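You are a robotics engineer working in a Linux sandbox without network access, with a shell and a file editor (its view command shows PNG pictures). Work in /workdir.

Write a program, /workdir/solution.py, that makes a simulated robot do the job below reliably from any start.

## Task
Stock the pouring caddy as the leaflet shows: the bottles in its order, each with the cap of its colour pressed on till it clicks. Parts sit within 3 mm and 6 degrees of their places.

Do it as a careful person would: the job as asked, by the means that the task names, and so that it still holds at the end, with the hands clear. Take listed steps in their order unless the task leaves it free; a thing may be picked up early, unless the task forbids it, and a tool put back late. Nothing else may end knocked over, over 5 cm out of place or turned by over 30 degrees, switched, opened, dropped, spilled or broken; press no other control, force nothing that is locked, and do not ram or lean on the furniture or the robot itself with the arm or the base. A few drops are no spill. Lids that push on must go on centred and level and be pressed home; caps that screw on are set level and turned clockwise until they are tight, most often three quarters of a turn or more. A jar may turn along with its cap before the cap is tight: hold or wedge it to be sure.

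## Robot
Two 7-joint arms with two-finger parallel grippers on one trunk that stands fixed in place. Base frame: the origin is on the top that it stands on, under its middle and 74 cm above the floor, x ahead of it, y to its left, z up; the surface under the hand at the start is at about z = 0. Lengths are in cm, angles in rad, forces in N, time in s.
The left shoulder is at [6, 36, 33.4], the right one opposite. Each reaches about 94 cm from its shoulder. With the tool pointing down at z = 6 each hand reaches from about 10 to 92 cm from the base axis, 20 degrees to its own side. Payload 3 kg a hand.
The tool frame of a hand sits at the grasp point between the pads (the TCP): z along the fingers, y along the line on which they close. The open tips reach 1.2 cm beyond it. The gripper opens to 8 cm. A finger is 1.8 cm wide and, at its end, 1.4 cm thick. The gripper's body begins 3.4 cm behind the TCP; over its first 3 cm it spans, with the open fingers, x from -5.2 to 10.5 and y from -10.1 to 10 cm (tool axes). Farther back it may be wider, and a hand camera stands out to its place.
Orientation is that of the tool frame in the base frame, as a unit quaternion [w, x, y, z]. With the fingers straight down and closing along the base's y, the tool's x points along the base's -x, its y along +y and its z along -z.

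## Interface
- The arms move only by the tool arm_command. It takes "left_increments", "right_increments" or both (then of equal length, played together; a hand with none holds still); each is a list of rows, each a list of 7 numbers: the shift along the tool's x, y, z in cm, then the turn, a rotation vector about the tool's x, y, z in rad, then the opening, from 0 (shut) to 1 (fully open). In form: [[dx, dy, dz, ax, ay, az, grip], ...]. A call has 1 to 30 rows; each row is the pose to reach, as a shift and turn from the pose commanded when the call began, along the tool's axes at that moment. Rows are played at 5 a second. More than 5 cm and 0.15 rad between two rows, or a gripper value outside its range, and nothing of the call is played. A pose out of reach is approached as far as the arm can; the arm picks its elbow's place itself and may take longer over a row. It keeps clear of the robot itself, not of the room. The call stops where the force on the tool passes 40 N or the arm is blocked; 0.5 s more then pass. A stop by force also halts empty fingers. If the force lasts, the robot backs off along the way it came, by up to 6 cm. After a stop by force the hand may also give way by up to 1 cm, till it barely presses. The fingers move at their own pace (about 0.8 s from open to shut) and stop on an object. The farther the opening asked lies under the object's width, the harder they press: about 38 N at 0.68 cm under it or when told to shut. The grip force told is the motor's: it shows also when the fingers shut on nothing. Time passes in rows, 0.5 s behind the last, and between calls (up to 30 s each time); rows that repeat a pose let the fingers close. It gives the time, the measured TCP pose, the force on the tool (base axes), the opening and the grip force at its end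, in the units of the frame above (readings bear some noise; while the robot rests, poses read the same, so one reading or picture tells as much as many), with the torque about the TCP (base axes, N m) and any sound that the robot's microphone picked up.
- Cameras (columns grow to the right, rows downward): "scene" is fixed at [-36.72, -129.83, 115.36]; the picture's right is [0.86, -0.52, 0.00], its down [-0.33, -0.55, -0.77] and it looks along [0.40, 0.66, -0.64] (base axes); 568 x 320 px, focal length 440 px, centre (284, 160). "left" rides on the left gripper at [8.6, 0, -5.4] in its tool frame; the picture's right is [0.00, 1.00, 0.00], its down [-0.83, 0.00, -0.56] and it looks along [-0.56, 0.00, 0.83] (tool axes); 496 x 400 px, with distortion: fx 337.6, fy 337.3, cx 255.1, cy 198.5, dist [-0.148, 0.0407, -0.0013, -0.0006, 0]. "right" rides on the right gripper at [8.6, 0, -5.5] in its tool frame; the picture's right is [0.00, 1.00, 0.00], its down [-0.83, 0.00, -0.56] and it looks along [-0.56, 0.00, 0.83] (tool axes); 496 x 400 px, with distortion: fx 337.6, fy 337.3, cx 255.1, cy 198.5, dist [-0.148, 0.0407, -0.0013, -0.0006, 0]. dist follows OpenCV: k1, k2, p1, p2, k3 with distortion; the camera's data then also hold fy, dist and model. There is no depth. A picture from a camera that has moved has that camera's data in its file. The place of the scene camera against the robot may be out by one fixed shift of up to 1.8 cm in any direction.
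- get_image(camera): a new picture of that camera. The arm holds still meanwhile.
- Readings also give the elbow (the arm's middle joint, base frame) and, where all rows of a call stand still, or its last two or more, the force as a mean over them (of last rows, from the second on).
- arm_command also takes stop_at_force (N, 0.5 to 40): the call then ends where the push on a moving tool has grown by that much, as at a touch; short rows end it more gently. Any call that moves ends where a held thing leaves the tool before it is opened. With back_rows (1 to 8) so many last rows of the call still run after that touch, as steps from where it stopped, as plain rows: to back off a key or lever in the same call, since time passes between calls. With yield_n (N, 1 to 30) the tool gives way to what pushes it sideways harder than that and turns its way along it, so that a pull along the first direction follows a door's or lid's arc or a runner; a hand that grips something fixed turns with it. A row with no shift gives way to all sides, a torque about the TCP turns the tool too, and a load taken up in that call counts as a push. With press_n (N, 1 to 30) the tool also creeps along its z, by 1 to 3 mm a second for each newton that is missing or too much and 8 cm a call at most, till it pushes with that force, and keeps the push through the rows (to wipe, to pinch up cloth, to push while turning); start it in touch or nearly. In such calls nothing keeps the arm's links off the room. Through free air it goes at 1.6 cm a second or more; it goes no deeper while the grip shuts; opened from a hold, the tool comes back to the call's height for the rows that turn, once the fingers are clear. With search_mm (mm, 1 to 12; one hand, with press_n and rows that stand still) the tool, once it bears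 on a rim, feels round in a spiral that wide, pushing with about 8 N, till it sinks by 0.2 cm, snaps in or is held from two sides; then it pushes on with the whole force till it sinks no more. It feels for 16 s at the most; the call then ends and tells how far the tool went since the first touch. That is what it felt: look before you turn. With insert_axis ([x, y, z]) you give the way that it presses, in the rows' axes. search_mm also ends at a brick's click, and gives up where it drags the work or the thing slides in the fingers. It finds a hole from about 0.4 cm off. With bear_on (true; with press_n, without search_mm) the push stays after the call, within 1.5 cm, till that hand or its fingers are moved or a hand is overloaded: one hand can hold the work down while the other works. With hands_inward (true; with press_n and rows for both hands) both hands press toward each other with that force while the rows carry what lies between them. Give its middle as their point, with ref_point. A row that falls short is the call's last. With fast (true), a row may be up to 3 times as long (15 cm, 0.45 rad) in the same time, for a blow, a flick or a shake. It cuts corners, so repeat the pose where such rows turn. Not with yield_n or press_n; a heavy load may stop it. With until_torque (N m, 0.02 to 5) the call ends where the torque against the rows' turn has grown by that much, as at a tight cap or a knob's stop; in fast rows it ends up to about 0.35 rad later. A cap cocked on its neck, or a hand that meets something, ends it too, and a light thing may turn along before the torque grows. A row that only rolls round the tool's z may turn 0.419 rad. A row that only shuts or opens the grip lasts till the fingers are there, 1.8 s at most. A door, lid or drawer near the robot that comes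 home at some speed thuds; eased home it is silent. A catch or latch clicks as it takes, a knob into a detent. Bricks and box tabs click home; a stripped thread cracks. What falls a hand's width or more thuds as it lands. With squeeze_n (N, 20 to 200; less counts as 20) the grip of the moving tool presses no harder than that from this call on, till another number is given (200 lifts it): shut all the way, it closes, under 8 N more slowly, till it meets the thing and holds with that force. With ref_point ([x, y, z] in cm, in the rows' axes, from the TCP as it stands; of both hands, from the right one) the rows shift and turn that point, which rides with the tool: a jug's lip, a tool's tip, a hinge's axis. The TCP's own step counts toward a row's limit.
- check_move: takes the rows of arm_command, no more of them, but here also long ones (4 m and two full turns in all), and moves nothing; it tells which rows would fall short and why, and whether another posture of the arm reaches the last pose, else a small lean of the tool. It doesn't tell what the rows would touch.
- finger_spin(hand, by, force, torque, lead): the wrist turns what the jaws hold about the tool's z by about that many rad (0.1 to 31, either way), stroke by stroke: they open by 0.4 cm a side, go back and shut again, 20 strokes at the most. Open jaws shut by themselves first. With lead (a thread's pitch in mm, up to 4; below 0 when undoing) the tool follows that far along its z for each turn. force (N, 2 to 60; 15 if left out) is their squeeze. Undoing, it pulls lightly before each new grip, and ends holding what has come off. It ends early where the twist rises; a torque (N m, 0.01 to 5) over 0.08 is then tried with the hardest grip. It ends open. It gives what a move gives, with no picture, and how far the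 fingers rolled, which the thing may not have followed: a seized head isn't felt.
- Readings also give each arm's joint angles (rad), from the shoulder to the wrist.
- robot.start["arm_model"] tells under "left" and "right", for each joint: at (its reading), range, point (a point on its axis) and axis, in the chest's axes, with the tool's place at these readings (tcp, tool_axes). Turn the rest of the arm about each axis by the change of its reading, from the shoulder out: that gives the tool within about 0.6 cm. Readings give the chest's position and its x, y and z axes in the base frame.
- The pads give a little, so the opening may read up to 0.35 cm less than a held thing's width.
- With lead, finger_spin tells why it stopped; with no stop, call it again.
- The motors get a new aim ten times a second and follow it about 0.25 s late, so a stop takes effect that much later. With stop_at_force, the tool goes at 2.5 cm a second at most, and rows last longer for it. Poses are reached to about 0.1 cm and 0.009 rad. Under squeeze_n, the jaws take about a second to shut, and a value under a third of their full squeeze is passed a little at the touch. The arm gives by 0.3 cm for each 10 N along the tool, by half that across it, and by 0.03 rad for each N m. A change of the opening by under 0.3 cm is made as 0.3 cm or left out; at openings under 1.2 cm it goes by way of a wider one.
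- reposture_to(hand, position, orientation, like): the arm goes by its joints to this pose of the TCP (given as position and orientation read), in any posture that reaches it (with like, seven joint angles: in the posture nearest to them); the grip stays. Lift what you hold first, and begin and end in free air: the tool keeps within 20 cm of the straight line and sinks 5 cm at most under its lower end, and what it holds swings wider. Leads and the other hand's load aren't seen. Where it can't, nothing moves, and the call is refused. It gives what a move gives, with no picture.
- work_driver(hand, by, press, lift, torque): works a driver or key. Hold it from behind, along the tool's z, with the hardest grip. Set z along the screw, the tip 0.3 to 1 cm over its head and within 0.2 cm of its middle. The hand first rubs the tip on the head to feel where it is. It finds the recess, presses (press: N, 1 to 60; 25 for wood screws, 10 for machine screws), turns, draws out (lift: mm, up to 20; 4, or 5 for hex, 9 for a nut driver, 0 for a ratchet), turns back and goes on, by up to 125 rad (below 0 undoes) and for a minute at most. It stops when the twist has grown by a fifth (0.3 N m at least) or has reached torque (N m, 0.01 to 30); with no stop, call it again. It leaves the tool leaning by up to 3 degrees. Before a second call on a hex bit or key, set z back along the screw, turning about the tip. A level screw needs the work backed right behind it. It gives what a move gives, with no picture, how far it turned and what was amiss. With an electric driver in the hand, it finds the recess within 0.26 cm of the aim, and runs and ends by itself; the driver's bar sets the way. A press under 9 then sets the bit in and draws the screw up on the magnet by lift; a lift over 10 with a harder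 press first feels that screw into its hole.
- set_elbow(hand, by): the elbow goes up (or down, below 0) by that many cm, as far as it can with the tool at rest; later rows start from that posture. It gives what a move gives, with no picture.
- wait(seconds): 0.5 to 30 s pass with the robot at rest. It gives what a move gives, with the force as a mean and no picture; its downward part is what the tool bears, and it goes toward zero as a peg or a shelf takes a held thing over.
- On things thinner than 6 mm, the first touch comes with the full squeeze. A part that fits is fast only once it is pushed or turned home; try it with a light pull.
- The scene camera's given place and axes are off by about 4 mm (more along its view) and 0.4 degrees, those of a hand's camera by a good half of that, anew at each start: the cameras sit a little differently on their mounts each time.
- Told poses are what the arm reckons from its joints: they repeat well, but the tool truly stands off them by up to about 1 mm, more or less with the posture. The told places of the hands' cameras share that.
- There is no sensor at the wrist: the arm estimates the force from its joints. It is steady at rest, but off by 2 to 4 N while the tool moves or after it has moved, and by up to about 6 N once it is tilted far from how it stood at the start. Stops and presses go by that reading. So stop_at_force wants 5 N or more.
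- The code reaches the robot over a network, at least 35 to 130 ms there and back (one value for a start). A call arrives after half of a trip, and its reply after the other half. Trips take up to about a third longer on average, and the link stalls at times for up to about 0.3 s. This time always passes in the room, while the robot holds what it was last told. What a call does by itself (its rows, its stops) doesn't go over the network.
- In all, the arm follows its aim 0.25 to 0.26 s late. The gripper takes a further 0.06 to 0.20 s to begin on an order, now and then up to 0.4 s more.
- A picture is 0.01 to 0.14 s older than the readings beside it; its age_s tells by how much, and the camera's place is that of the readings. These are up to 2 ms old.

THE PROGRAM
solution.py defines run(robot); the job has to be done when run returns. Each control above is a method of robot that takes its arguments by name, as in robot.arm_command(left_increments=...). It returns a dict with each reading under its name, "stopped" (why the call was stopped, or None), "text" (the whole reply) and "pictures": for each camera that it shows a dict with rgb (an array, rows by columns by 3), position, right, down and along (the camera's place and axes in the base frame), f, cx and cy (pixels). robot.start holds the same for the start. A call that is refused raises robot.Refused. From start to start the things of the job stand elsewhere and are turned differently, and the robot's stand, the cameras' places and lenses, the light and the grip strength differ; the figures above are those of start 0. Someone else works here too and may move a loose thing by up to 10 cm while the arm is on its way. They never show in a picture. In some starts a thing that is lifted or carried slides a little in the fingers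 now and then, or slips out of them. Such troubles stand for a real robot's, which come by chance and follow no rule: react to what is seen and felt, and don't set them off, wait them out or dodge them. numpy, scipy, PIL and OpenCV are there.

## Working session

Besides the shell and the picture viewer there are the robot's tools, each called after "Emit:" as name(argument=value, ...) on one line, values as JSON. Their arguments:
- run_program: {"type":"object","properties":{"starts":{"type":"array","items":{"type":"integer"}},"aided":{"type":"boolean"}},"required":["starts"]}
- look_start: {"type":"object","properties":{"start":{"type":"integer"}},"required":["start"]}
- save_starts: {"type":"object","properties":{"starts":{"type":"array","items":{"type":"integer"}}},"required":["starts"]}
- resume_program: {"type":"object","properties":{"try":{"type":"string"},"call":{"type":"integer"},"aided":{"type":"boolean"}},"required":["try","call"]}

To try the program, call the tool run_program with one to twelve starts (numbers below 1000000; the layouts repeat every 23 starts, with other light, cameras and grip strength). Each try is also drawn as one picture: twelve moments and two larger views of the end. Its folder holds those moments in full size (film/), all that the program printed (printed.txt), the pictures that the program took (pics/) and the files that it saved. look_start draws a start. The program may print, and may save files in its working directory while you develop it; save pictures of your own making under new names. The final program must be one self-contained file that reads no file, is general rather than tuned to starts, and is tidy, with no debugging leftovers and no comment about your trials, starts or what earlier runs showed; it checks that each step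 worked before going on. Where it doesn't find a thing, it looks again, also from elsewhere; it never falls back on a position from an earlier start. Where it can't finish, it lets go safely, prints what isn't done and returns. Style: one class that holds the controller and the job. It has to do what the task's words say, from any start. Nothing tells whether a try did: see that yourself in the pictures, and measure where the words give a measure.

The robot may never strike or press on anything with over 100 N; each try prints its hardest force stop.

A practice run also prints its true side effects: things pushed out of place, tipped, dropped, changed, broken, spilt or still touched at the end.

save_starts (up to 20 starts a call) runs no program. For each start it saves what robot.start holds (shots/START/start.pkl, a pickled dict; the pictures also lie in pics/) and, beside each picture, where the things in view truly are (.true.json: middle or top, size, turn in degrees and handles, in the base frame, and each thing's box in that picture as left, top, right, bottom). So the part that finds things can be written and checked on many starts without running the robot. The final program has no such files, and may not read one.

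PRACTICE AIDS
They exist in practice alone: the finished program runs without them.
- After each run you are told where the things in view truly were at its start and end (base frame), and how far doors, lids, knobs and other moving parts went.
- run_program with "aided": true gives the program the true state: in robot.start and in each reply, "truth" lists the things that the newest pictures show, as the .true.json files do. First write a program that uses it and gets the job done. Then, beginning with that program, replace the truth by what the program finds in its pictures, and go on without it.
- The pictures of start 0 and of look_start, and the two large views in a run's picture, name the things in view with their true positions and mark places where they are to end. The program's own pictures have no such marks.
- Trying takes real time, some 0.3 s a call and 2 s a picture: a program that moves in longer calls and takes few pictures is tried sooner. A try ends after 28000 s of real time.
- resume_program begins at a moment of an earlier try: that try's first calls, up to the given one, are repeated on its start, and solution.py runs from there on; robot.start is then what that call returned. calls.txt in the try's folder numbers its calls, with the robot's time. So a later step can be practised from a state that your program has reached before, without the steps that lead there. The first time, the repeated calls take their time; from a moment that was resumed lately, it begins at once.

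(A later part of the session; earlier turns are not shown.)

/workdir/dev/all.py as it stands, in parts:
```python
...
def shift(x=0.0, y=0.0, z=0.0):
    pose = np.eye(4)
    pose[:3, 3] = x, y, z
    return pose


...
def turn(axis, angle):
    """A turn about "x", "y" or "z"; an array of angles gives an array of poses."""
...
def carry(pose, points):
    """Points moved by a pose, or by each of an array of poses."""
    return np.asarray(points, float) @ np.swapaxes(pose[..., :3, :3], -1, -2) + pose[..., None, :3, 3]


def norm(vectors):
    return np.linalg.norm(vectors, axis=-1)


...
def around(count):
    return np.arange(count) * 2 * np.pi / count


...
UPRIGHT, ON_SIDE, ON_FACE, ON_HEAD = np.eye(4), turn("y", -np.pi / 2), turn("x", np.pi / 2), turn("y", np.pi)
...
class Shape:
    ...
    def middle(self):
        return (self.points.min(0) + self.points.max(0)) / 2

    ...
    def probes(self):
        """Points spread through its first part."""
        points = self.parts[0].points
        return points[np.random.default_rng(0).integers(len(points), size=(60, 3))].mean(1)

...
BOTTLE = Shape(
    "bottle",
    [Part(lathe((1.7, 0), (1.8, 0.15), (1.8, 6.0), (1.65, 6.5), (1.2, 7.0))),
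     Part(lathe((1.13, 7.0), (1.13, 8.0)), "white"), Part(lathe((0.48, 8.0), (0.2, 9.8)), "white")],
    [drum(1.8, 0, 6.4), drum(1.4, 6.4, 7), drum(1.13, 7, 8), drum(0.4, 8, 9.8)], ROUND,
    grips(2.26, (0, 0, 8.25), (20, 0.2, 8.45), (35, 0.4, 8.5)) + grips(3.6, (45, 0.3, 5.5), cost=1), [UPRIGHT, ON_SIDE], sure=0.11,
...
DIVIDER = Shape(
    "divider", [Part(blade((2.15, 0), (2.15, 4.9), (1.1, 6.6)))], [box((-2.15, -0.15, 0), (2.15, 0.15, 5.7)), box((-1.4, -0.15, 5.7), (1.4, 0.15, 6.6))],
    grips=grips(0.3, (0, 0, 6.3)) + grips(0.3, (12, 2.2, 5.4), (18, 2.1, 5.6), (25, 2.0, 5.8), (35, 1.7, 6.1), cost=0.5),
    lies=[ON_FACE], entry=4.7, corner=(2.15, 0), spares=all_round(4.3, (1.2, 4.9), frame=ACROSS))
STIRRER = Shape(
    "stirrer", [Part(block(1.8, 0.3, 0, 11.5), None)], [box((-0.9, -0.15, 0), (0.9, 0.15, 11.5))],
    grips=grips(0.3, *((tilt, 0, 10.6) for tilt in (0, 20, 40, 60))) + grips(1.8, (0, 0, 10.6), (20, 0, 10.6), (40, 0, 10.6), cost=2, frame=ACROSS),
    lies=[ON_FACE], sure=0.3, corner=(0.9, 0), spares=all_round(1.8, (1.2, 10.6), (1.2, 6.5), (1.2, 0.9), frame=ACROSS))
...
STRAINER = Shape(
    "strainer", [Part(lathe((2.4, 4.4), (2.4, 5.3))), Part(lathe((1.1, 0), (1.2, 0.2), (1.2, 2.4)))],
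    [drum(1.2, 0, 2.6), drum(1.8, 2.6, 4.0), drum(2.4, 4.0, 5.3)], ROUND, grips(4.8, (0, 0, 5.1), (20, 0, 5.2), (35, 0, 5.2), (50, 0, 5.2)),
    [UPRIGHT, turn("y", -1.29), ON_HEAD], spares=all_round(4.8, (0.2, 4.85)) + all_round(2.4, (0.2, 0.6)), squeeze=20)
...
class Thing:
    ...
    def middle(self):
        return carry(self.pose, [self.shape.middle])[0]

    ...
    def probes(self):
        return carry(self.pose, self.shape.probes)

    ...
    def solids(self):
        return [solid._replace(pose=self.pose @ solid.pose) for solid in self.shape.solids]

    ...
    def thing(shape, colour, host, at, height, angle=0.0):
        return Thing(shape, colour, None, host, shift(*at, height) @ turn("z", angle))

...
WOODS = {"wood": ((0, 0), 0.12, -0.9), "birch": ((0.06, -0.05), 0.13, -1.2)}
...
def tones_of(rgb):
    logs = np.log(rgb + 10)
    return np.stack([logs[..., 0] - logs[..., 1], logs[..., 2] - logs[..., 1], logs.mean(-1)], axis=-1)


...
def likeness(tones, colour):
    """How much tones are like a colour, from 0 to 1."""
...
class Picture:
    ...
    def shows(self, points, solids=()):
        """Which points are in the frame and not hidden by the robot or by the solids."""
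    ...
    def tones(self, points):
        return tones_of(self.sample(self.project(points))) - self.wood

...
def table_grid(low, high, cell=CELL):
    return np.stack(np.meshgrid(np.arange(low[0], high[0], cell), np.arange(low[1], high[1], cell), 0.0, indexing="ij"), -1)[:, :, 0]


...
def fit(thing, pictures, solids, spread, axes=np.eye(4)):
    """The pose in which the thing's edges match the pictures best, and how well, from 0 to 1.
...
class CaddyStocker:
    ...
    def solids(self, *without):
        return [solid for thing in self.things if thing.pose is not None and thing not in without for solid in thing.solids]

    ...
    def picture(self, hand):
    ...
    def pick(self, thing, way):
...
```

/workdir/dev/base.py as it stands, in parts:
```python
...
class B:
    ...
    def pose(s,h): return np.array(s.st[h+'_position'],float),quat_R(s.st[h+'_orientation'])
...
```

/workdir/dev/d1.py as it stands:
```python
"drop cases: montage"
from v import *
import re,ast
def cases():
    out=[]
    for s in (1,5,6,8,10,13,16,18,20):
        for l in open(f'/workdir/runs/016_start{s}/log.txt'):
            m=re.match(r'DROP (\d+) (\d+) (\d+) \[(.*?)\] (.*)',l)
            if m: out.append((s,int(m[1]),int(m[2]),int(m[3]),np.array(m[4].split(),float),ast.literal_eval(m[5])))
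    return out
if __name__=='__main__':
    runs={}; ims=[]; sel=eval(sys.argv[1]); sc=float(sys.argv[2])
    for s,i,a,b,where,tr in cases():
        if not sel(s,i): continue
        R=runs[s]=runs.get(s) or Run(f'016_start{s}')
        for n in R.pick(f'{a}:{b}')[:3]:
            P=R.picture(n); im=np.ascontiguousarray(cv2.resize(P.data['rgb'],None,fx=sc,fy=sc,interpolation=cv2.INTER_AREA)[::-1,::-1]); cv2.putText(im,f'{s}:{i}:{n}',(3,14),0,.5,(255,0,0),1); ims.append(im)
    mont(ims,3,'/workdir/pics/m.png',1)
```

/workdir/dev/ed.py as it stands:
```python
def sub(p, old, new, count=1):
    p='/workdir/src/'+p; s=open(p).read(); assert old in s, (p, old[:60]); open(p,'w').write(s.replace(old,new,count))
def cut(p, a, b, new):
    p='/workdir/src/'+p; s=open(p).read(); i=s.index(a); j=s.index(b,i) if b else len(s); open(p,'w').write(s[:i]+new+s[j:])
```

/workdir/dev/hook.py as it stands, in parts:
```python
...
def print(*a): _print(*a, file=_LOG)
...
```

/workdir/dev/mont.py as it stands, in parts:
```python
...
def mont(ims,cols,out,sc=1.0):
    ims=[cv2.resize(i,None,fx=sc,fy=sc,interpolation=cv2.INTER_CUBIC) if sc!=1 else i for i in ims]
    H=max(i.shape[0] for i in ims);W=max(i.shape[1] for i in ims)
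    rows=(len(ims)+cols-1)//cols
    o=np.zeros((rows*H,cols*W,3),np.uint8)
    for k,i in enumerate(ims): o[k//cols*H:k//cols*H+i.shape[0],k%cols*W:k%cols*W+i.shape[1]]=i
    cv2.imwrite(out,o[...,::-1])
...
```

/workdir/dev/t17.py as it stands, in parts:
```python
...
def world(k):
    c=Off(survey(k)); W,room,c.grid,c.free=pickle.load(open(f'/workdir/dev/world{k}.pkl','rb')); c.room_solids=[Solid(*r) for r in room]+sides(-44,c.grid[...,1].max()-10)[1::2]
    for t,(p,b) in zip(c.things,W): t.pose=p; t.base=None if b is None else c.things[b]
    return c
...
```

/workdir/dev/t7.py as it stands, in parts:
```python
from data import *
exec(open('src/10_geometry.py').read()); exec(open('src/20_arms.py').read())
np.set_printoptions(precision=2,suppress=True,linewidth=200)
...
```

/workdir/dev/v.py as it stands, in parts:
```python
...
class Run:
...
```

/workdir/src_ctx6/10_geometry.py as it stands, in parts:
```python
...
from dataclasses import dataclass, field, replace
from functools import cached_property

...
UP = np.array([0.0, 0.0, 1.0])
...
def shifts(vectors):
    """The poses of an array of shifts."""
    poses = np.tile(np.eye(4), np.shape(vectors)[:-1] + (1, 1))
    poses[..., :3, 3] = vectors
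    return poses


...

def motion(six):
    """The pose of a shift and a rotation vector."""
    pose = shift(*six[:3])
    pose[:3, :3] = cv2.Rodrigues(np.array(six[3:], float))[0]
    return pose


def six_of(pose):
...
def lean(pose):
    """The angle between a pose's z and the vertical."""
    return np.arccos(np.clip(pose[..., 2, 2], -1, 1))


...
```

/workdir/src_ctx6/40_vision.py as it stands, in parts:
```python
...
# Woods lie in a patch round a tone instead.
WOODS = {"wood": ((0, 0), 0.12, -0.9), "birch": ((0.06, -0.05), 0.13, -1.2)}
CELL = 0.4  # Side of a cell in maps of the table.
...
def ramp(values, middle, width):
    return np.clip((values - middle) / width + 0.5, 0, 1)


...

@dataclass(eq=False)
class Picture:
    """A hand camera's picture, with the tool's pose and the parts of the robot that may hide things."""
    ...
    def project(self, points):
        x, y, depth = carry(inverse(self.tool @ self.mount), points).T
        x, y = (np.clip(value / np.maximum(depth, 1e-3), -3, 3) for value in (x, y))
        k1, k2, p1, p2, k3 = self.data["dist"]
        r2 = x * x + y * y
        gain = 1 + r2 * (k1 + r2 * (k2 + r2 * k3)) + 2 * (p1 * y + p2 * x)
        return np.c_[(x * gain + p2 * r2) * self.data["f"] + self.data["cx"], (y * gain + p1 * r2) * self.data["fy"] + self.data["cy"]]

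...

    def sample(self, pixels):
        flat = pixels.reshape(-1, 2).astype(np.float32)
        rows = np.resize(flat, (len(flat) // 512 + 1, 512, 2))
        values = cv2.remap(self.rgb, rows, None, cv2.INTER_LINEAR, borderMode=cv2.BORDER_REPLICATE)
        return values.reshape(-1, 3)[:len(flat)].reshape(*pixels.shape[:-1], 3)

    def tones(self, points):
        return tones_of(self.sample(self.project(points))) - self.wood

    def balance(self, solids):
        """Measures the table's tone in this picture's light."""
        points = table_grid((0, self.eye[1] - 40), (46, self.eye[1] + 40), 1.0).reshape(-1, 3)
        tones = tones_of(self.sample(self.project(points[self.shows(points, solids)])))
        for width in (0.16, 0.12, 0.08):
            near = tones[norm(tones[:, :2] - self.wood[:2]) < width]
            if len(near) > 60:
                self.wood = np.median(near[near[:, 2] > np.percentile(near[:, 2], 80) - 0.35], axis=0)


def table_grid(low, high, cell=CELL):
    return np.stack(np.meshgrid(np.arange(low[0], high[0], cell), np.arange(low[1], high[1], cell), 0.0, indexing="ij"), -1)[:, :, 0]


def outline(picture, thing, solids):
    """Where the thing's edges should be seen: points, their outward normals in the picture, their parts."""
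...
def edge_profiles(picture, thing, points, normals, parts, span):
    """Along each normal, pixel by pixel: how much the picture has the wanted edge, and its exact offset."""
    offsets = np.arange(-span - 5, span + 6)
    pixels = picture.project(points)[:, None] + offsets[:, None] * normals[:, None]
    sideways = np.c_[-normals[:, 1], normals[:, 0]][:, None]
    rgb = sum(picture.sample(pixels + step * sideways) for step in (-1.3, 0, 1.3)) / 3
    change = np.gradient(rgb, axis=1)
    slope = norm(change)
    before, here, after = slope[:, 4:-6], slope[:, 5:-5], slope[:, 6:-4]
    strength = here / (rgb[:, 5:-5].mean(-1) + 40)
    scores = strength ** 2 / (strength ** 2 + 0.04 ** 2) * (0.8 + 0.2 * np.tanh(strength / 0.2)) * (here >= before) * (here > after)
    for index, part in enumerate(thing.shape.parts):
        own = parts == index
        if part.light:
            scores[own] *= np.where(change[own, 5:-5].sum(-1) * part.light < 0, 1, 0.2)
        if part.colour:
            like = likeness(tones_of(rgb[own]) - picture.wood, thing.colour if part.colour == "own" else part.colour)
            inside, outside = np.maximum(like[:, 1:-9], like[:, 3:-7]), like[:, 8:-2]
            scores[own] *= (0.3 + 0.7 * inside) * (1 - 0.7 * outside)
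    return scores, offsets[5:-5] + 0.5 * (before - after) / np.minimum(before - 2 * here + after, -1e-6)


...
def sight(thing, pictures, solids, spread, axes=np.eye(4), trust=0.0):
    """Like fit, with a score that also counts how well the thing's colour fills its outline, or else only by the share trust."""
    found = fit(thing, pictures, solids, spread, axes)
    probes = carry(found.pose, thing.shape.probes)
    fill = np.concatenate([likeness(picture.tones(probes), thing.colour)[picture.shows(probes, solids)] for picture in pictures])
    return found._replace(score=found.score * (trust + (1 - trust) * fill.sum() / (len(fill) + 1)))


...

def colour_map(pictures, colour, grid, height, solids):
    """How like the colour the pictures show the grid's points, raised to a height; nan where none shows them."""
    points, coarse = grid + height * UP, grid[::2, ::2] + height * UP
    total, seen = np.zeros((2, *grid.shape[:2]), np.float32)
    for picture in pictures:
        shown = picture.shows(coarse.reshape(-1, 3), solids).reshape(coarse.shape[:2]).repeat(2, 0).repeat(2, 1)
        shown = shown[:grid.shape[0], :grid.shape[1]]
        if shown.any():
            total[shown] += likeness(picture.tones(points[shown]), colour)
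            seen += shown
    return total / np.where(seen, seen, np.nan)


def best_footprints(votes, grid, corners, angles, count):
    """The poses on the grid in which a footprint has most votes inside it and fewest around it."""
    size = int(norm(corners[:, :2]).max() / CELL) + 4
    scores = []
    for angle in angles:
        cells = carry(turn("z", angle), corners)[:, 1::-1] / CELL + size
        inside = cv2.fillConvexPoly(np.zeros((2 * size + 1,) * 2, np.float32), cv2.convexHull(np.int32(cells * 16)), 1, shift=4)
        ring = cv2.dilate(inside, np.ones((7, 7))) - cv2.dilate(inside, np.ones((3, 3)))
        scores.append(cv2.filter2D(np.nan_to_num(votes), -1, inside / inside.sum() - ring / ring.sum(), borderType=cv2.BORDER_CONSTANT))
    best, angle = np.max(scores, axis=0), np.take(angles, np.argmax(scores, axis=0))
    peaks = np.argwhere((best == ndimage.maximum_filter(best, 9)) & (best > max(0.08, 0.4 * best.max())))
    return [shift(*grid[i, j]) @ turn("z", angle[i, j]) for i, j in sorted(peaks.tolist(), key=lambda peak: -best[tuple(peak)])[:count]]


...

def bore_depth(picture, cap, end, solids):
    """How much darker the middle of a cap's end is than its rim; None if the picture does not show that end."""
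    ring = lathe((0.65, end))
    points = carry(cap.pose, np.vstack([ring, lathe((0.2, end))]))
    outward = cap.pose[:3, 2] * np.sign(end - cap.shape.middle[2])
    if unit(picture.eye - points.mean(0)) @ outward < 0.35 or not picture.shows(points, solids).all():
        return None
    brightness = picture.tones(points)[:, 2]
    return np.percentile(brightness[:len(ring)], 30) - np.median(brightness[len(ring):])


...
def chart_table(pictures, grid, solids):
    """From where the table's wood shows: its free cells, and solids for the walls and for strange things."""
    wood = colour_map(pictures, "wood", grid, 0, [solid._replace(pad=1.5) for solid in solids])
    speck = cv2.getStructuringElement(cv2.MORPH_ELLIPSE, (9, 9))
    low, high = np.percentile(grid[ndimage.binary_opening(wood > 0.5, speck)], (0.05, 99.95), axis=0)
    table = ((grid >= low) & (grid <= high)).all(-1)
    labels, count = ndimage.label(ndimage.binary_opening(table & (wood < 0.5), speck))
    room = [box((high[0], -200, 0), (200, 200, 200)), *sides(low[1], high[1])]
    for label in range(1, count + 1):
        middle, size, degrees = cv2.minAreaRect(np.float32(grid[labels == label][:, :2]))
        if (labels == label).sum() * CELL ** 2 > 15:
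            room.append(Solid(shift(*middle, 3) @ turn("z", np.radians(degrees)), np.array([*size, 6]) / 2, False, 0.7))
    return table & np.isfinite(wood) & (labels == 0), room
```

View /workdir/pics/m.png

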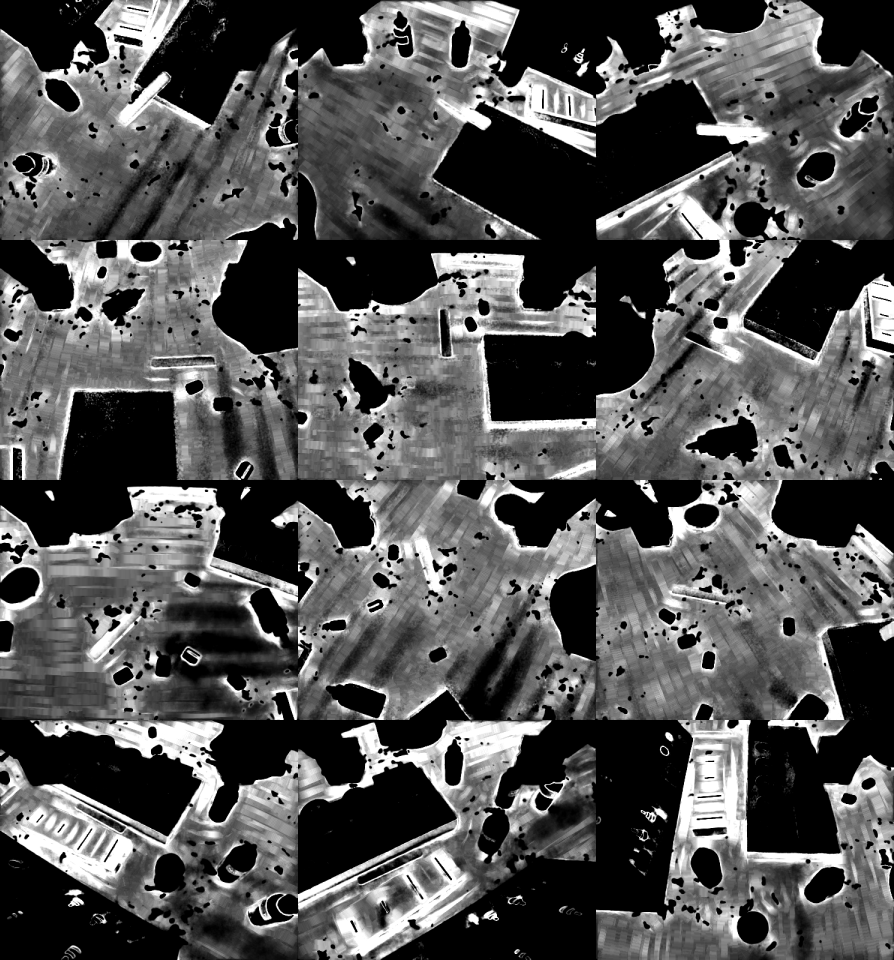

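```bash
cd /workdir/dev && export OMP_NUM_THREADS=1 OPENBLAS_NUM_THREADS=1 && cat > t39.py <<'E'
from d1 import *
runs={}
for s,i,a,b,where,tr in cases():
    if (s,i) not in((1,18),(8,19),(10,18),(1,19),(6,18),(18,18)): continue
    R=runs[s]=runs.get(s) or Run(f'016_start{s}'); pics=[R.picture(n) for n in R.pick(f'{a}:{b}')[:3]]; c=R.world(R.pick(f'{a}:{b}')[0]); sol=c.solids()
    G=[Thing(STIRRER,'birch',shift(*tr['centre'])@turn('z',y)@turn('x',np.radians(tr['tilt']))@shift(*-STIRRER.middle)) for y in np.r_[np.radians(tr['yaw'])+around(4),around(24)]]
    f=max((fit(g,pics,sol,(.2,.2,.2,.05,.05,.05)) for g in G),key=lambda f:f.score); t=replace(G[0],pose=f.pose); print(s,i,round(f.score,2),t.middle,f.pose[:3,2])
    for P in pics:
        pts=carry(t.pose,[(x,0,z) for x in(-.4,0,.4) for z in np.arange(1,11,.5)]); out=carry(t.pose,[(x,0,z) for x in(-1.6,1.6) for z in np.arange(1,11,.5)])
        T=P.tones(pts[P.shows(pts,sol)]); O=P.tones(out)
        g=table_grid(t.middle[:2]-15,t.middle[:2]+15,.5).reshape(-1,3); W=P.tones(g[P.shows(g,sol)]); W=W[norm(W[:,:2])<.25]
        if len(T): print('   in',np.median(T,0),T.std(0),'out',np.median(O,0),'table',np.percentile(W[:,0],(5,50,95)),np.percentile(W[:,1],(5,50,95)),P.wood)
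E
python3 t39.py
```

```text
1 19 0.65 [35.53 18.91  2.7 ] [-0.31 -0.86  0.41]
   in [-0.01 -0.   -0.01] [0.01 0.01 0.03] out [ 0.    0.03 -0.44] table [-0.03  0.    0.04] [-0.06 -0.    0.07] [ 0.18 -0.32  5.25]
   in [-0.01 -0.01 -0.05] [0.01 0.01 0.06] out [ 0.01  0.02 -0.38] table [-0.01  0.    0.04] [-0.05  0.    0.06] [ 0.18 -0.35  4.94]
   in [-0.01 -0.   -0.02] [0.   0.01 0.04] out [ 0.    0.01 -0.6 ] table [-0.02  0.    0.05] [-0.04  0.01  0.07] [ 0.17 -0.33  5.06]
1 18 0.62 [ 20.39 -24.68   0.14] [-1.   -0.04 -0.01]
   in [-0.03  0.05  0.13] [0.01 0.01 0.03] out [ 0.   -0.   -0.04] table [-0.03 -0.    0.03] [-0.06  0.01  0.07] [ 0.18 -0.34  5.17]
   in [-0.07  0.06  0.21] [0.02 0.01 0.02] out [-0.    0.01  0.07] table [-0.04 -0.    0.03] [-0.05  0.01  0.06] [ 0.18 -0.33  5.19]
   in [-0.03  0.05  0.15] [0.06 0.02 0.12] out [-0.    0.   -0.06] table [-0.06 -0.    0.03] [-0.04  0.    0.05] [ 0.18 -0.33  5.23]
6 18 0.85 [39.24 16.25  3.2 ] [-1.    0.    0.07]
   in [-0.02  0.02 -0.02] [0.01 0.01 0.03] out [ 0.02  0.03 -0.61] table [-0.02  0.01  0.05] [-0.06  0.    0.04] [ 0.18 -0.3   5.24]
   in [-0.  -0.  -0.1] [0.01 0.01 0.02] out [ 0.06  0.01 -0.86] table [-0.01  0.02  0.07] [-0.1  -0.03  0.04] [ 0.18 -0.31  5.25]
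   in [-0.03  0.04  0.  ] [0.02 0.03 0.13] out [ 0.03  0.04 -0.66] table [-0.02  0.01  0.06] [-0.07 -0.    0.07] [ 0.18 -0.32  5.27]
8 19 0.63 [ 35.77 -28.01   0.29] [-0.75  0.66  0.02]
   in [-0.02  0.02  0.01] [0.   0.01 0.03] out [-0.   -0.   -0.14] table [-0.03  0.    0.03] [-0.06 -0.01  0.08] [ 0.19 -0.34  5.13]
   in [-0.01  0.01 -0.01] [0.01 0.01 0.03] out [ 0.   -0.01 -0.15] table [-0.02  0.    0.03] [-0.06 -0.01  0.04] [ 0.19 -0.36  4.9 ]
   in [-0.02  0.04  0.11] [0.01 0.01 0.03] out [-0.    0.02 -0.05] table [-0.02  0.    0.02] [-0.06 -0.    0.04] [ 0.18 -0.35  5.01]
10 18 0.74 [38.04 16.09 -0.18] [-0.05 -1.   -0.01]
   in [-0.03  0.07  0.08] [0.01 0.01 0.04] out [ 0.09  0.01 -0.64] table [-0.04  0.    0.06] [-0.06  0.01  0.07] [ 0.11 -0.26  5.13]
   in [-0.04  0.07  0.06] [0.01 0.01 0.05] out [ 0.09 -0.01 -0.67] table [-0.04 -0.01  0.06] [-0.06  0.03  0.08] [ 0.11 -0.26  5.11]
   in [-0.02  0.03  0.02] [0.   0.01 0.04] out [ 0.02  0.06 -0.36] table [-0.02  0.01  0.07] [-0.07 -0.01  0.03] [ 0.1  -0.25  5.06]
18 18 0.75 [32.15 -0.74  4.53] [-0.7   0.48  0.53]
   in [-0.01  0.02  0.07] [0.1  0.09 0.15] out [ 0.03  0.19 -0.52] table [-0.02 -0.    0.02] [-0.07  0.    0.05] [ 0.21 -0.34  5.12]
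   in [-0.   -0.   -0.09] [0.01 0.01 0.06] out [-0.03  0.22 -0.78] table [-0.02  0.    0.03] [-0.05  0.    0.06] [ 0.14 -0.3   5.2 ]
   in [-0.   -0.   -0.11] [0.01 0.01 0.05] out [ 0.07  0.15 -0.99] table [-0.02  0.01  0.04] [-0.06  0.    0.05] [ 0.13 -0.3   5.09]
```

```bash
cd /workdir/dev && export OMP_NUM_THREADS=1 OPENBLAS_NUM_THREADS=1 && cat > t38.py <<'E'
from d1 import *
WOODS['birch']=((0.03,-0.01),0.15,-1.2)
ims=[];runs={}
for s,i,a,b,where,tr in cases():
    if (s,i) not in((1,18),(8,19),(10,18),(1,19),(6,18)): continue
    R=runs[s]=runs.get(s) or Run(f'016_start{s}')
    for n in R.pick(f'{a}:{b}')[:3]:
        P=R.picture(n); T=tones_of(P.rgb)-P.wood; like=likeness(T,'birch')
        L=cv2.medianBlur(np.float32(T[...,2]),5)
        m=cv2.morphologyEx(L,cv2.MORPH_TOPHAT,cv2.getStructuringElement(cv2.MORPH_ELLIPSE,(25,25)))
        im=np.dstack([np.clip(m/0.2,0,1)*like*255]*3).astype(np.uint8)
        ims.append(np.ascontiguousarray(cv2.resize(im,None,fx=.55,fy=.55,interpolation=cv2.INTER_AREA)[::-1,::-1]))
mont(ims,3,'/workdir/pics/m.png',1)
E
python3 t38.py | tail -1
```

```text
(no output)
```

View /workdir/pics/m.png

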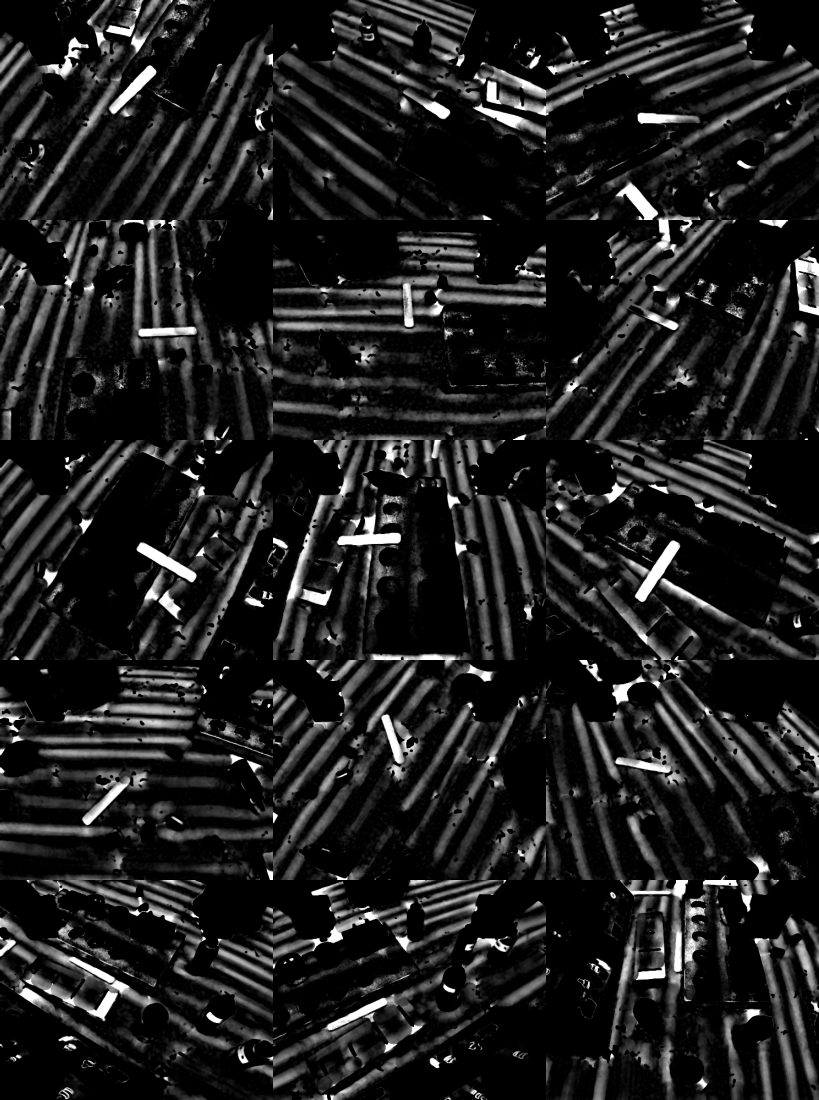

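```bash
cd /workdir/dev && export OMP_NUM_THREADS=1 OPENBLAS_NUM_THREADS=1 && cat > /tmp/e.py <<'E'
import sys; sys.path.insert(0,'/workdir/dev')
from ed import *
sub('10_geometry.py','from functools import cached_property','from functools import cached_property, lru_cache')
sub('10_geometry.py','''def motion(six):
    """The pose of a shift and a rotation vector."""
    pose = shift(*six[:3])
    pose[:3, :3] = cv2.Rodrigues(np.array(six[3:], float))[0]
    return pose
''','''def motion(six):
    """The pose of a shift and a rotation vector; rows of them give an array of poses."""
    six = np.array(six, float)
    pose = shifts(six[..., :3])
    pose[..., :3, :3] = Rotation.from_rotvec(six[..., 3:]).as_matrix()
    return pose
''')
sub('40_vision.py','"birch": ((0.06, -0.05), 0.13, -1.2)','"birch": ((0.04, -0.02), 0.16, -1.2)')
sub('40_vision.py','''    def sample(self, pixels):
        flat = pixels.reshape(-1, 2).astype(np.float32)
        rows = np.resize(flat, (len(flat) // 512 + 1, 512, 2))
        values = cv2.remap(self.rgb, rows, None, cv2.INTER_LINEAR, borderMode=cv2.BORDER_REPLICATE)
        return values.reshape(-1, 3)[:len(flat)].reshape(*pixels.shape[:-1], 3)

    def tones(self, points):
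        return tones_of(self.sample(self.project(points))) - self.wood
''','''    def tones(self, points):
        return tones_of(sample(self.rgb, self.project(points))) - self.wood
''')
sub('40_vision.py','tones_of(self.sample(self.project(points[self.shows(points, solids)])))','self.tones(points[self.shows(points, solids)]) + self.wood')
sub('40_vision.py','picture.sample(pixels + step * sideways)','sample(picture.rgb, pixels + step * sideways)')
sub('40_vision.py','''@dataclass(eq=False)
class Picture:''','''def sample(image, pixels):
    flat = pixels.reshape(-1, 2).astype(np.float32)
    rows = np.resize(flat, (len(flat) // 512 + 1, 512, 2))
    values = cv2.remap(image, rows, None, cv2.INTER_LINEAR, borderMode=cv2.BORDER_REPLICATE)
    return values.reshape(-1, *image.shape[2:])[:len(flat)].reshape(pixels.shape[:-1] + image.shape[2:])


@dataclass(eq=False)
class Picture:''')
cut('40_vision.py','def colour_map(','def best_footprints','''@lru_cache(40)
def colour_mask(picture, colour):
    """How like the colour each pixel is; birch, which has the table's tone, must also stand out as a light strip."""
    tones = np.float32(tones_of(picture.rgb) - picture.wood)
    mask = likeness(tones, colour)
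    if colour == "birch":
        mask *= ramp(cv2.morphologyEx(cv2.medianBlur(tones[..., 2], 5), cv2.MORPH_TOPHAT, disc(25)), 0.12, 0.16)
    return np.float32(mask)


def colour_map(pictures, colour, grid, height, solids, views=1):
    """How like the colour the pictures show the grid's points, raised to a height: less in too few views, nan in none."""
    points, coarse = grid + height * UP, grid[::2, ::2] + height * UP
    total, seen = np.zeros((2, *grid.shape[:2]), np.float32)
    for picture in pictures:
        shown = picture.shows(coarse.reshape(-1, 3), solids).reshape(coarse.shape[:2]).repeat(2, 0).repeat(2, 1)
        shown = shown[:grid.shape[0], :grid.shape[1]]
        if shown.any():
            total[shown] += sample(colour_mask(picture, colour), picture.project(points[shown]))
            seen += shown
    return total / np.where(seen, np.maximum(seen, views), np.nan)


''')
sub('40_vision.py','''def table_grid(''','''def disc(size):
    return cv2.getStructuringElement(cv2.MORPH_ELLIPSE, (size, size))


def table_grid(''')
sub('40_vision.py','''    speck = cv2.getStructuringElement(cv2.MORPH_ELLIPSE, (9, 9))
''','''    speck = disc(9)
''')
sub('40_vision.py','''def bore_depth(''','''def tumbled_poses(thing, pictures, grid, solids, count):
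    """Poses of any kind in which the pictures have the thing's colour: random tries, of which the best of each place breed."""
    shape, rng = thing.shape, np.random.default_rng(0)
    heights = np.arange(0.15, 11, CELL)
    cloud = np.nan_to_num(np.dstack([colour_map(pictures, thing.colour, grid, height, solids, 2.5) for height in heights]))
    origin = grid[0, 0] + heights[0] * UP
    seeds = origin + CELL * np.argwhere(cloud >= 0.7 * ndimage.uniform_filter(cloud, (3, 3, 1)).max())
    centre = shape.probes.mean(0)
    skin = np.vstack([part.points for part in shape.parts if part.colour != "white"]) - centre
    skin = skin[rng.permutation(len(skin))[:40]]
    inner = np.vstack([skin * (1 - 0.25 / np.abs(skin).max(0).clip(0.3)), shape.probes[:30] - centre])
    outer = skin * (1 + 0.6 / np.abs(skin).max(0))

    def colour_at(points):
        return ndimage.map_coordinates(cloud, ((carry(poses, points) - origin) / CELL).T, order=1, mode="nearest").mean(0)

    poses = motion(np.c_[seeds[rng.integers(len(seeds), size=12000)], Rotation.random(12000, rng).as_rotvec()])
    for step in (1.0, 0.7, 0.5, 0.3, 0.2, 0):
        sunk = np.maximum(-0.3 - carry(poses, skin)[..., 2].min(1), 0)
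        order = np.argsort(0.5 * colour_at(outer) - colour_at(inner) + 0.3 * sunk)
        places = np.c_[poses[:, :3, 3] / (2 + shape.radius), 1.2 * poses[:, :3, 2] * np.sign(poses[:, :1, 2])][order]
        poses = poses[order[np.sort(np.unique(np.rint(places), axis=0, return_index=True)[1])][:100]]
        if step:
            nudges = rng.normal(size=(40, 1, 6)) * np.linspace(0, step, 40)[:, None, None] * np.repeat((1, 1.5 / shape.radius), 3)
            poses = (poses @ motion(nudges[:, 0])[:, None]).reshape(-1, 4, 4)
    return poses[:count] @ shift(*-centre)


def bore_depth(''')
E
python3 /tmp/e.py; cat > t40.py <<'E'
from d1 import *
import time
runs={}; ims=[]; found={}
sel=eval(sys.argv[1]) if len(sys.argv)>1 else lambda s,i:True
for s,i,a,b,where,tr in cases():
    if not sel(s,i): continue
    R=runs[s]=runs.get(s) or Run(f'016_start{s}'); ns=R.pick(f'{a}:{b}')[:3]; pics=[R.picture(n) for n in ns]; c=R.world(ns[0]); t=c.stock[i]
    for (s2,j),p in found.items():
        if s2==s: c.stock[j].pose=p
    sol=c.solids(t); t0=time.time(); grid=table_grid(where[:2]-24,where[:2]+24)
    P=tumbled_poses(t,pics,grid,sol,12); t1=time.time(); r=0.5/(0.4+0.6*t.shape.radius)
    S=[]
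    for p in P:
        for fl in ((UPRIGHT,shift(*t.shape.probes.mean(0))@ON_HEAD@shift(*-t.shape.probes.mean(0))) if t.shape in(BOTTLE,STRAINER,DIVIDER) else (UPRIGHT,)):
            S.append(sight(replace(t,pose=p@fl),pics,sol,(.4,.4,.4,r,r,r)))
    k=np.argmax([x.score for x in S]); b=sight(replace(t,pose=S[k].pose),pics,sol,(.15,.15,.15,r/3,r/3,r/3)); t.pose=b.pose
    far=[x.score for x in S if norm(replace(t,pose=x.pose).middle-t.middle)>3]
    if b.score>t.shape.sure: found[s,i]=b.pose
    print(s,i,t,f'#{k}/{len(S)} {S[k].score:.2f} {b.score:.2f} far {max(far,default=0):.2f}',t.middle,f'tilt {np.degrees(lean(t.pose)):.0f} low {carry(t.pose,t.shape.points)[:,2].min():.2f}','|',tr and (t.middle-tr['centre'],tr['tilt']),f'{t1-t0:.1f} {time.time()-t1:.1f}s',flush=True)
    Pn=max(pics,key=lambda P:P.shows(t.probes,sol).mean()); u=Pn.project([t.middle])[0]; W=80; sc=W/max(45,t.shape.radius*12); M=np.array([[-sc,0,W+sc*u[0]],[0,-sc,W+sc*u[1]]])
    im=cv2.warpAffine(Pn.data['rgb'],M,(2*W,2*W),flags=cv2.INTER_CUBIC)
    for q in Pn.project(outline(Pn,t,sol)[0])[::2]: cv2.circle(im,tuple(np.int32(M@[*q,1])),1,(0,255,0),-1)
    cv2.putText(im,f'{s}:{i} {b.score:.2f}',(3,14),0,.5,(255,0,0),1); ims.append(im)
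mont(ims,8,sys.argv[2] if len(sys.argv)>2 else '/workdir/pics/m.png',1)
E
(python3 t40.py "lambda s,i:s<=8 or s==13" /workdir/pics/m1.png > /tmp/o1 2>&1 & python3 t40.py "lambda s,i:s>8 and s!=13" /workdir/pics/m2.png > /tmp/o2 2>&1; wait); cat /tmp/o1 /tmp/o2
```

```text
1 0 green bottle #18/24 0.36 0.36 far 0.26 [ 31.16 -38.28   1.82] tilt 90 low 0.01 | (array([-0.04,  0.12,  0.02]), 90) 0.7 0.7s
1 10 orange cap #0/12 0.40 0.40 far 0.00 [13.07 -6.87  0.67] tilt 103 low -0.37 | None 0.7 0.2s
1 19 birch stirrer #7/12 0.67 0.67 far 0.47 [35.53 18.91  2.69] tilt 114 low 0.02 | (array([-0.07,  0.01,  0.19]), 66) 0.5 0.3s
1 18 birch stirrer #0/12 0.48 0.49 far 0.38 [ 22.49 -24.6    0.12] tilt 90 low -0.35 | (array([ 2.09,  0.2 , -0.08]), 90) 0.5 0.3s
1 17 sky measuring cup #6/12 0.33 0.32 far 0.00 [44.51 29.37  2.26] tilt 178 low -0.19 | None 0.6 0.3s
1 14 teal divider #8/24 0.62 0.62 far 0.16 [30.28 15.79  6.17] tilt 2 low 2.82 | None 0.6 0.5s
1 13 teal divider #7/24 0.57 0.64 far 0.00 [29.6  26.32  0.2 ] tilt 89 low -0.11 | None 0.5 0.5s
1 12 white split cup #8/12 0.39 0.39 far 0.15 [ 44.8  -19.79   2.98] tilt 100 low 0.00 | None 0.5 0.4s
5 3 purple bottle #2/24 0.55 0.54 far 0.39 [8.34 5.79 1.89] tilt 93 low 0.04 | (array([ 0.04, -0.01,  0.09]), 90) 0.8 0.7s
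6 3 purple bottle #0/24 0.33 0.33 far 0.00 [34.73  3.15  5.09] tilt 86 low 2.94 | (array([-2.77,  1.15,  0.19]), 90) 0.7 0.8s
6 6 green cap #2/12 0.55 0.53 far 0.00 [34.03 -9.64  0.78] tilt 94 low -0.14 | None 0.6 0.3s
6 18 birch stirrer #1/12 0.58 0.48 far 0.57 [39.29 16.81  4.08] tilt 94 low 2.76 | (array([0.09, 0.61, 0.88]), 94) 0.6 0.3s
6 17 sky measuring cup #6/12 0.49 0.49 far 0.00 [15.52 14.13  1.86] tilt 92 low -0.14 | (array([-0.08,  0.13, -0.04]), 90) 0.7 0.3s
6 15 black canvas #11/12 0.07 0.07 far 0.05 [28.38 24.66  5.93] tilt 133 low 3.22 | (array([1.78, 4.76, 1.93]), 180) 0.6 0.3s
6 14 teal divider #8/24 0.69 0.69 far 0.00 [44.45 30.88  0.11] tilt 88 low -0.32 | (array([16.95,  3.48, -4.69]), 0) 0.6 0.5s
6 13 teal divider #9/24 0.53 0.54 far 0.00 [19.52  2.33  3.2 ] tilt 1 low -0.11 | (array([ 0.02, -0.07, -0.1 ]), 1) 0.6 0.6s
6 12 white split cup #6/12 0.39 0.55 far 0.00 [ 41.87 -10.33   2.55] tilt 0 low 0.02 | (array([-0.03,  0.07,  0.05]), 0) 0.5 0.4s
8 1 red bottle #6/24 0.30 0.29 far 0.11 [31.36 -2.65  1.78] tilt 87 low -0.29 | (array([-2.94, -0.75, -0.02]), 90) 0.7 0.7s
8 9 purple cap #2/12 0.56 0.52 far 0.00 [17.61 12.84  4.17] tilt 101 low 3.16 | None 0.7 0.3s
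8 19 birch stirrer #3/12 0.64 0.65 far 0.35 [ 35.77 -27.99   0.32] tilt 89 low -0.17 | (array([-0.03,  0.01,  0.12]), 90) 0.5 0.3s
8 16 pink strainer #6/24 0.45 0.44 far 0.24 [33.7   1.71  1.91] tilt 75 low 0.05 | (array([0.  , 0.01, 0.11]), 75) 0.7 0.6s
13 10 orange cap #3/12 0.51 0.49 far 0.00 [25.35 46.01  0.93] tilt 82 low -0.08 | None 0.6 0.2s
13 13 teal divider #4/24 0.70 0.71 far 0.00 [40.26  9.74  2.04] tilt 124 low 0.03 | (array([-0.04,  0.04,  0.14]), 123) 0.6 0.5s
10 5 blue bottle #18/24 0.20 0.20 far 0.16 [34.04 -1.5   4.96] tilt 169 low 0.11 | (array([-0.16, -0.9 , -3.04]), 0) 0.7 0.7s
10 8 yellow cap #3/12 0.61 0.58 far 0.00 [16.04 16.39  0.95] tilt 100 low -0.05 | None 0.7 0.2s
10 19 birch stirrer #0/12 0.51 0.52 far 0.36 [46.27 -6.31 -1.13] tilt 90 low -2.03 | (array([18.87, -2.81, -8.03]), 0) 0.6 0.3s
10 18 birch stirrer #0/12 0.64 0.31 far 0.52 [37.81 19.09  1.62] tilt 88 low 0.64 | (array([-0.19,  3.09,  1.42]), 90) 0.6 0.3s
10 17 sky measuring cup #5/12 0.80 0.79 far 0.00 [32.85 25.85  4.86] tilt 131 low 1.87 | (array([-0.05,  0.05,  0.06]), 50) 0.7 0.3s
10 16 pink strainer #6/24 0.41 0.42 far 0.36 [14.41 -6.09  2.63] tilt 179 low -0.08 | (array([ 0.01, -0.09, -0.07]), 180) 0.6 0.6s
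10 15 black canvas #10/12 0.41 0.43 far 0.00 [34.4  34.53  1.09] tilt 148 low -1.40 | (array([-0.  ,  0.03,  0.19]), 0) 0.5 0.3s
10 14 teal divider #3/24 0.57 0.55 far 0.00 [ 63.67 -16.43   1.99] tilt 86 low -0.37 | (array([ 0.07, -0.03, -0.21]), 90) 0.5 0.4s
10 13 teal divider #2/24 0.67 0.67 far 0.00 [ 27.2  -25.24   0.14] tilt 91 low -0.09 | (array([ 0.  ,  0.06, -0.06]), 90) 0.5 0.5s
10 12 white split cup #9/12 0.25 0.33 far 0.14 [39.65 34.89  5.3 ] tilt 73 low 0.35 | (array([0.05, 0.19, 0.3 ]), 76) 0.5 0.4s
16 17 sky measuring cup #1/12 0.63 0.60 far 0.00 [ 32.48 -27.48   2.05] tilt 91 low 0.11 | (array([-0.02, -0.08,  0.15]), 90) 0.6 0.3s
16 16 pink strainer #0/24 0.46 0.46 far 0.19 [31.54 31.45  2.03] tilt 74 low 0.20 | (array([-0.06, -0.05,  0.23]), 74) 0.7 0.6s
16 14 teal divider #8/24 0.53 0.52 far 0.00 [42.5  12.27  0.83] tilt 96 low 0.13 | (array([-0.1 , -0.03,  0.63]), 90) 0.6 0.5s
16 12 white split cup #0/12 0.33 0.33 far 0.27 [52.6  -4.41  5.4 ] tilt 155 low 1.21 | (array([18.7 ,  3.19, -0.2 ]), 0) 0.6 0.4s
18 1 red bottle #4/24 0.11 0.11 far 0.00 [32.05 -4.41  4.82] tilt 153 low 0.36 | (array([ 0.35,  0.09, -3.18]), 0) 0.7 0.7s
18 10 orange cap #6/12 0.41 0.42 far 0.00 [23.77  3.25  4.08] tilt 77 low 2.99 | None 0.7 0.3s
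18 19 birch stirrer #9/12 0.57 0.58 far 0.43 [31.99 -0.63  4.18] tilt 123 low 0.61 | (array([ 3.19,  9.37, -2.72]), 0) 0.6 0.3s
18 18 birch stirrer #2/12 0.59 0.67 far 0.48 [ 27.11 -15.41   2.14] tilt 70 low -0.24 | (array([ -4.99, -14.71,  -2.16]), 58) 0.6 0.3s
18 17 sky measuring cup #5/12 0.71 0.70 far 0.00 [34.06  3.56  4.85] tilt 126 low 1.91 | (array([-0.04,  0.06,  0.15]), 54) 0.6 0.3s
18 12 white split cup #1/12 0.30 0.33 far 0.00 [44.41 18.08  6.25] tilt 126 low 1.10 | (array([-0.59,  0.58,  1.15]), 90) 0.6 0.4s
20 13 teal divider #1/24 0.79 0.77 far 0.25 [36.53 13.59  3.29] tilt 89 low 2.94 | (array([ 9.03, -6.41, -1.51]), 0) 0.6 0.5s
```

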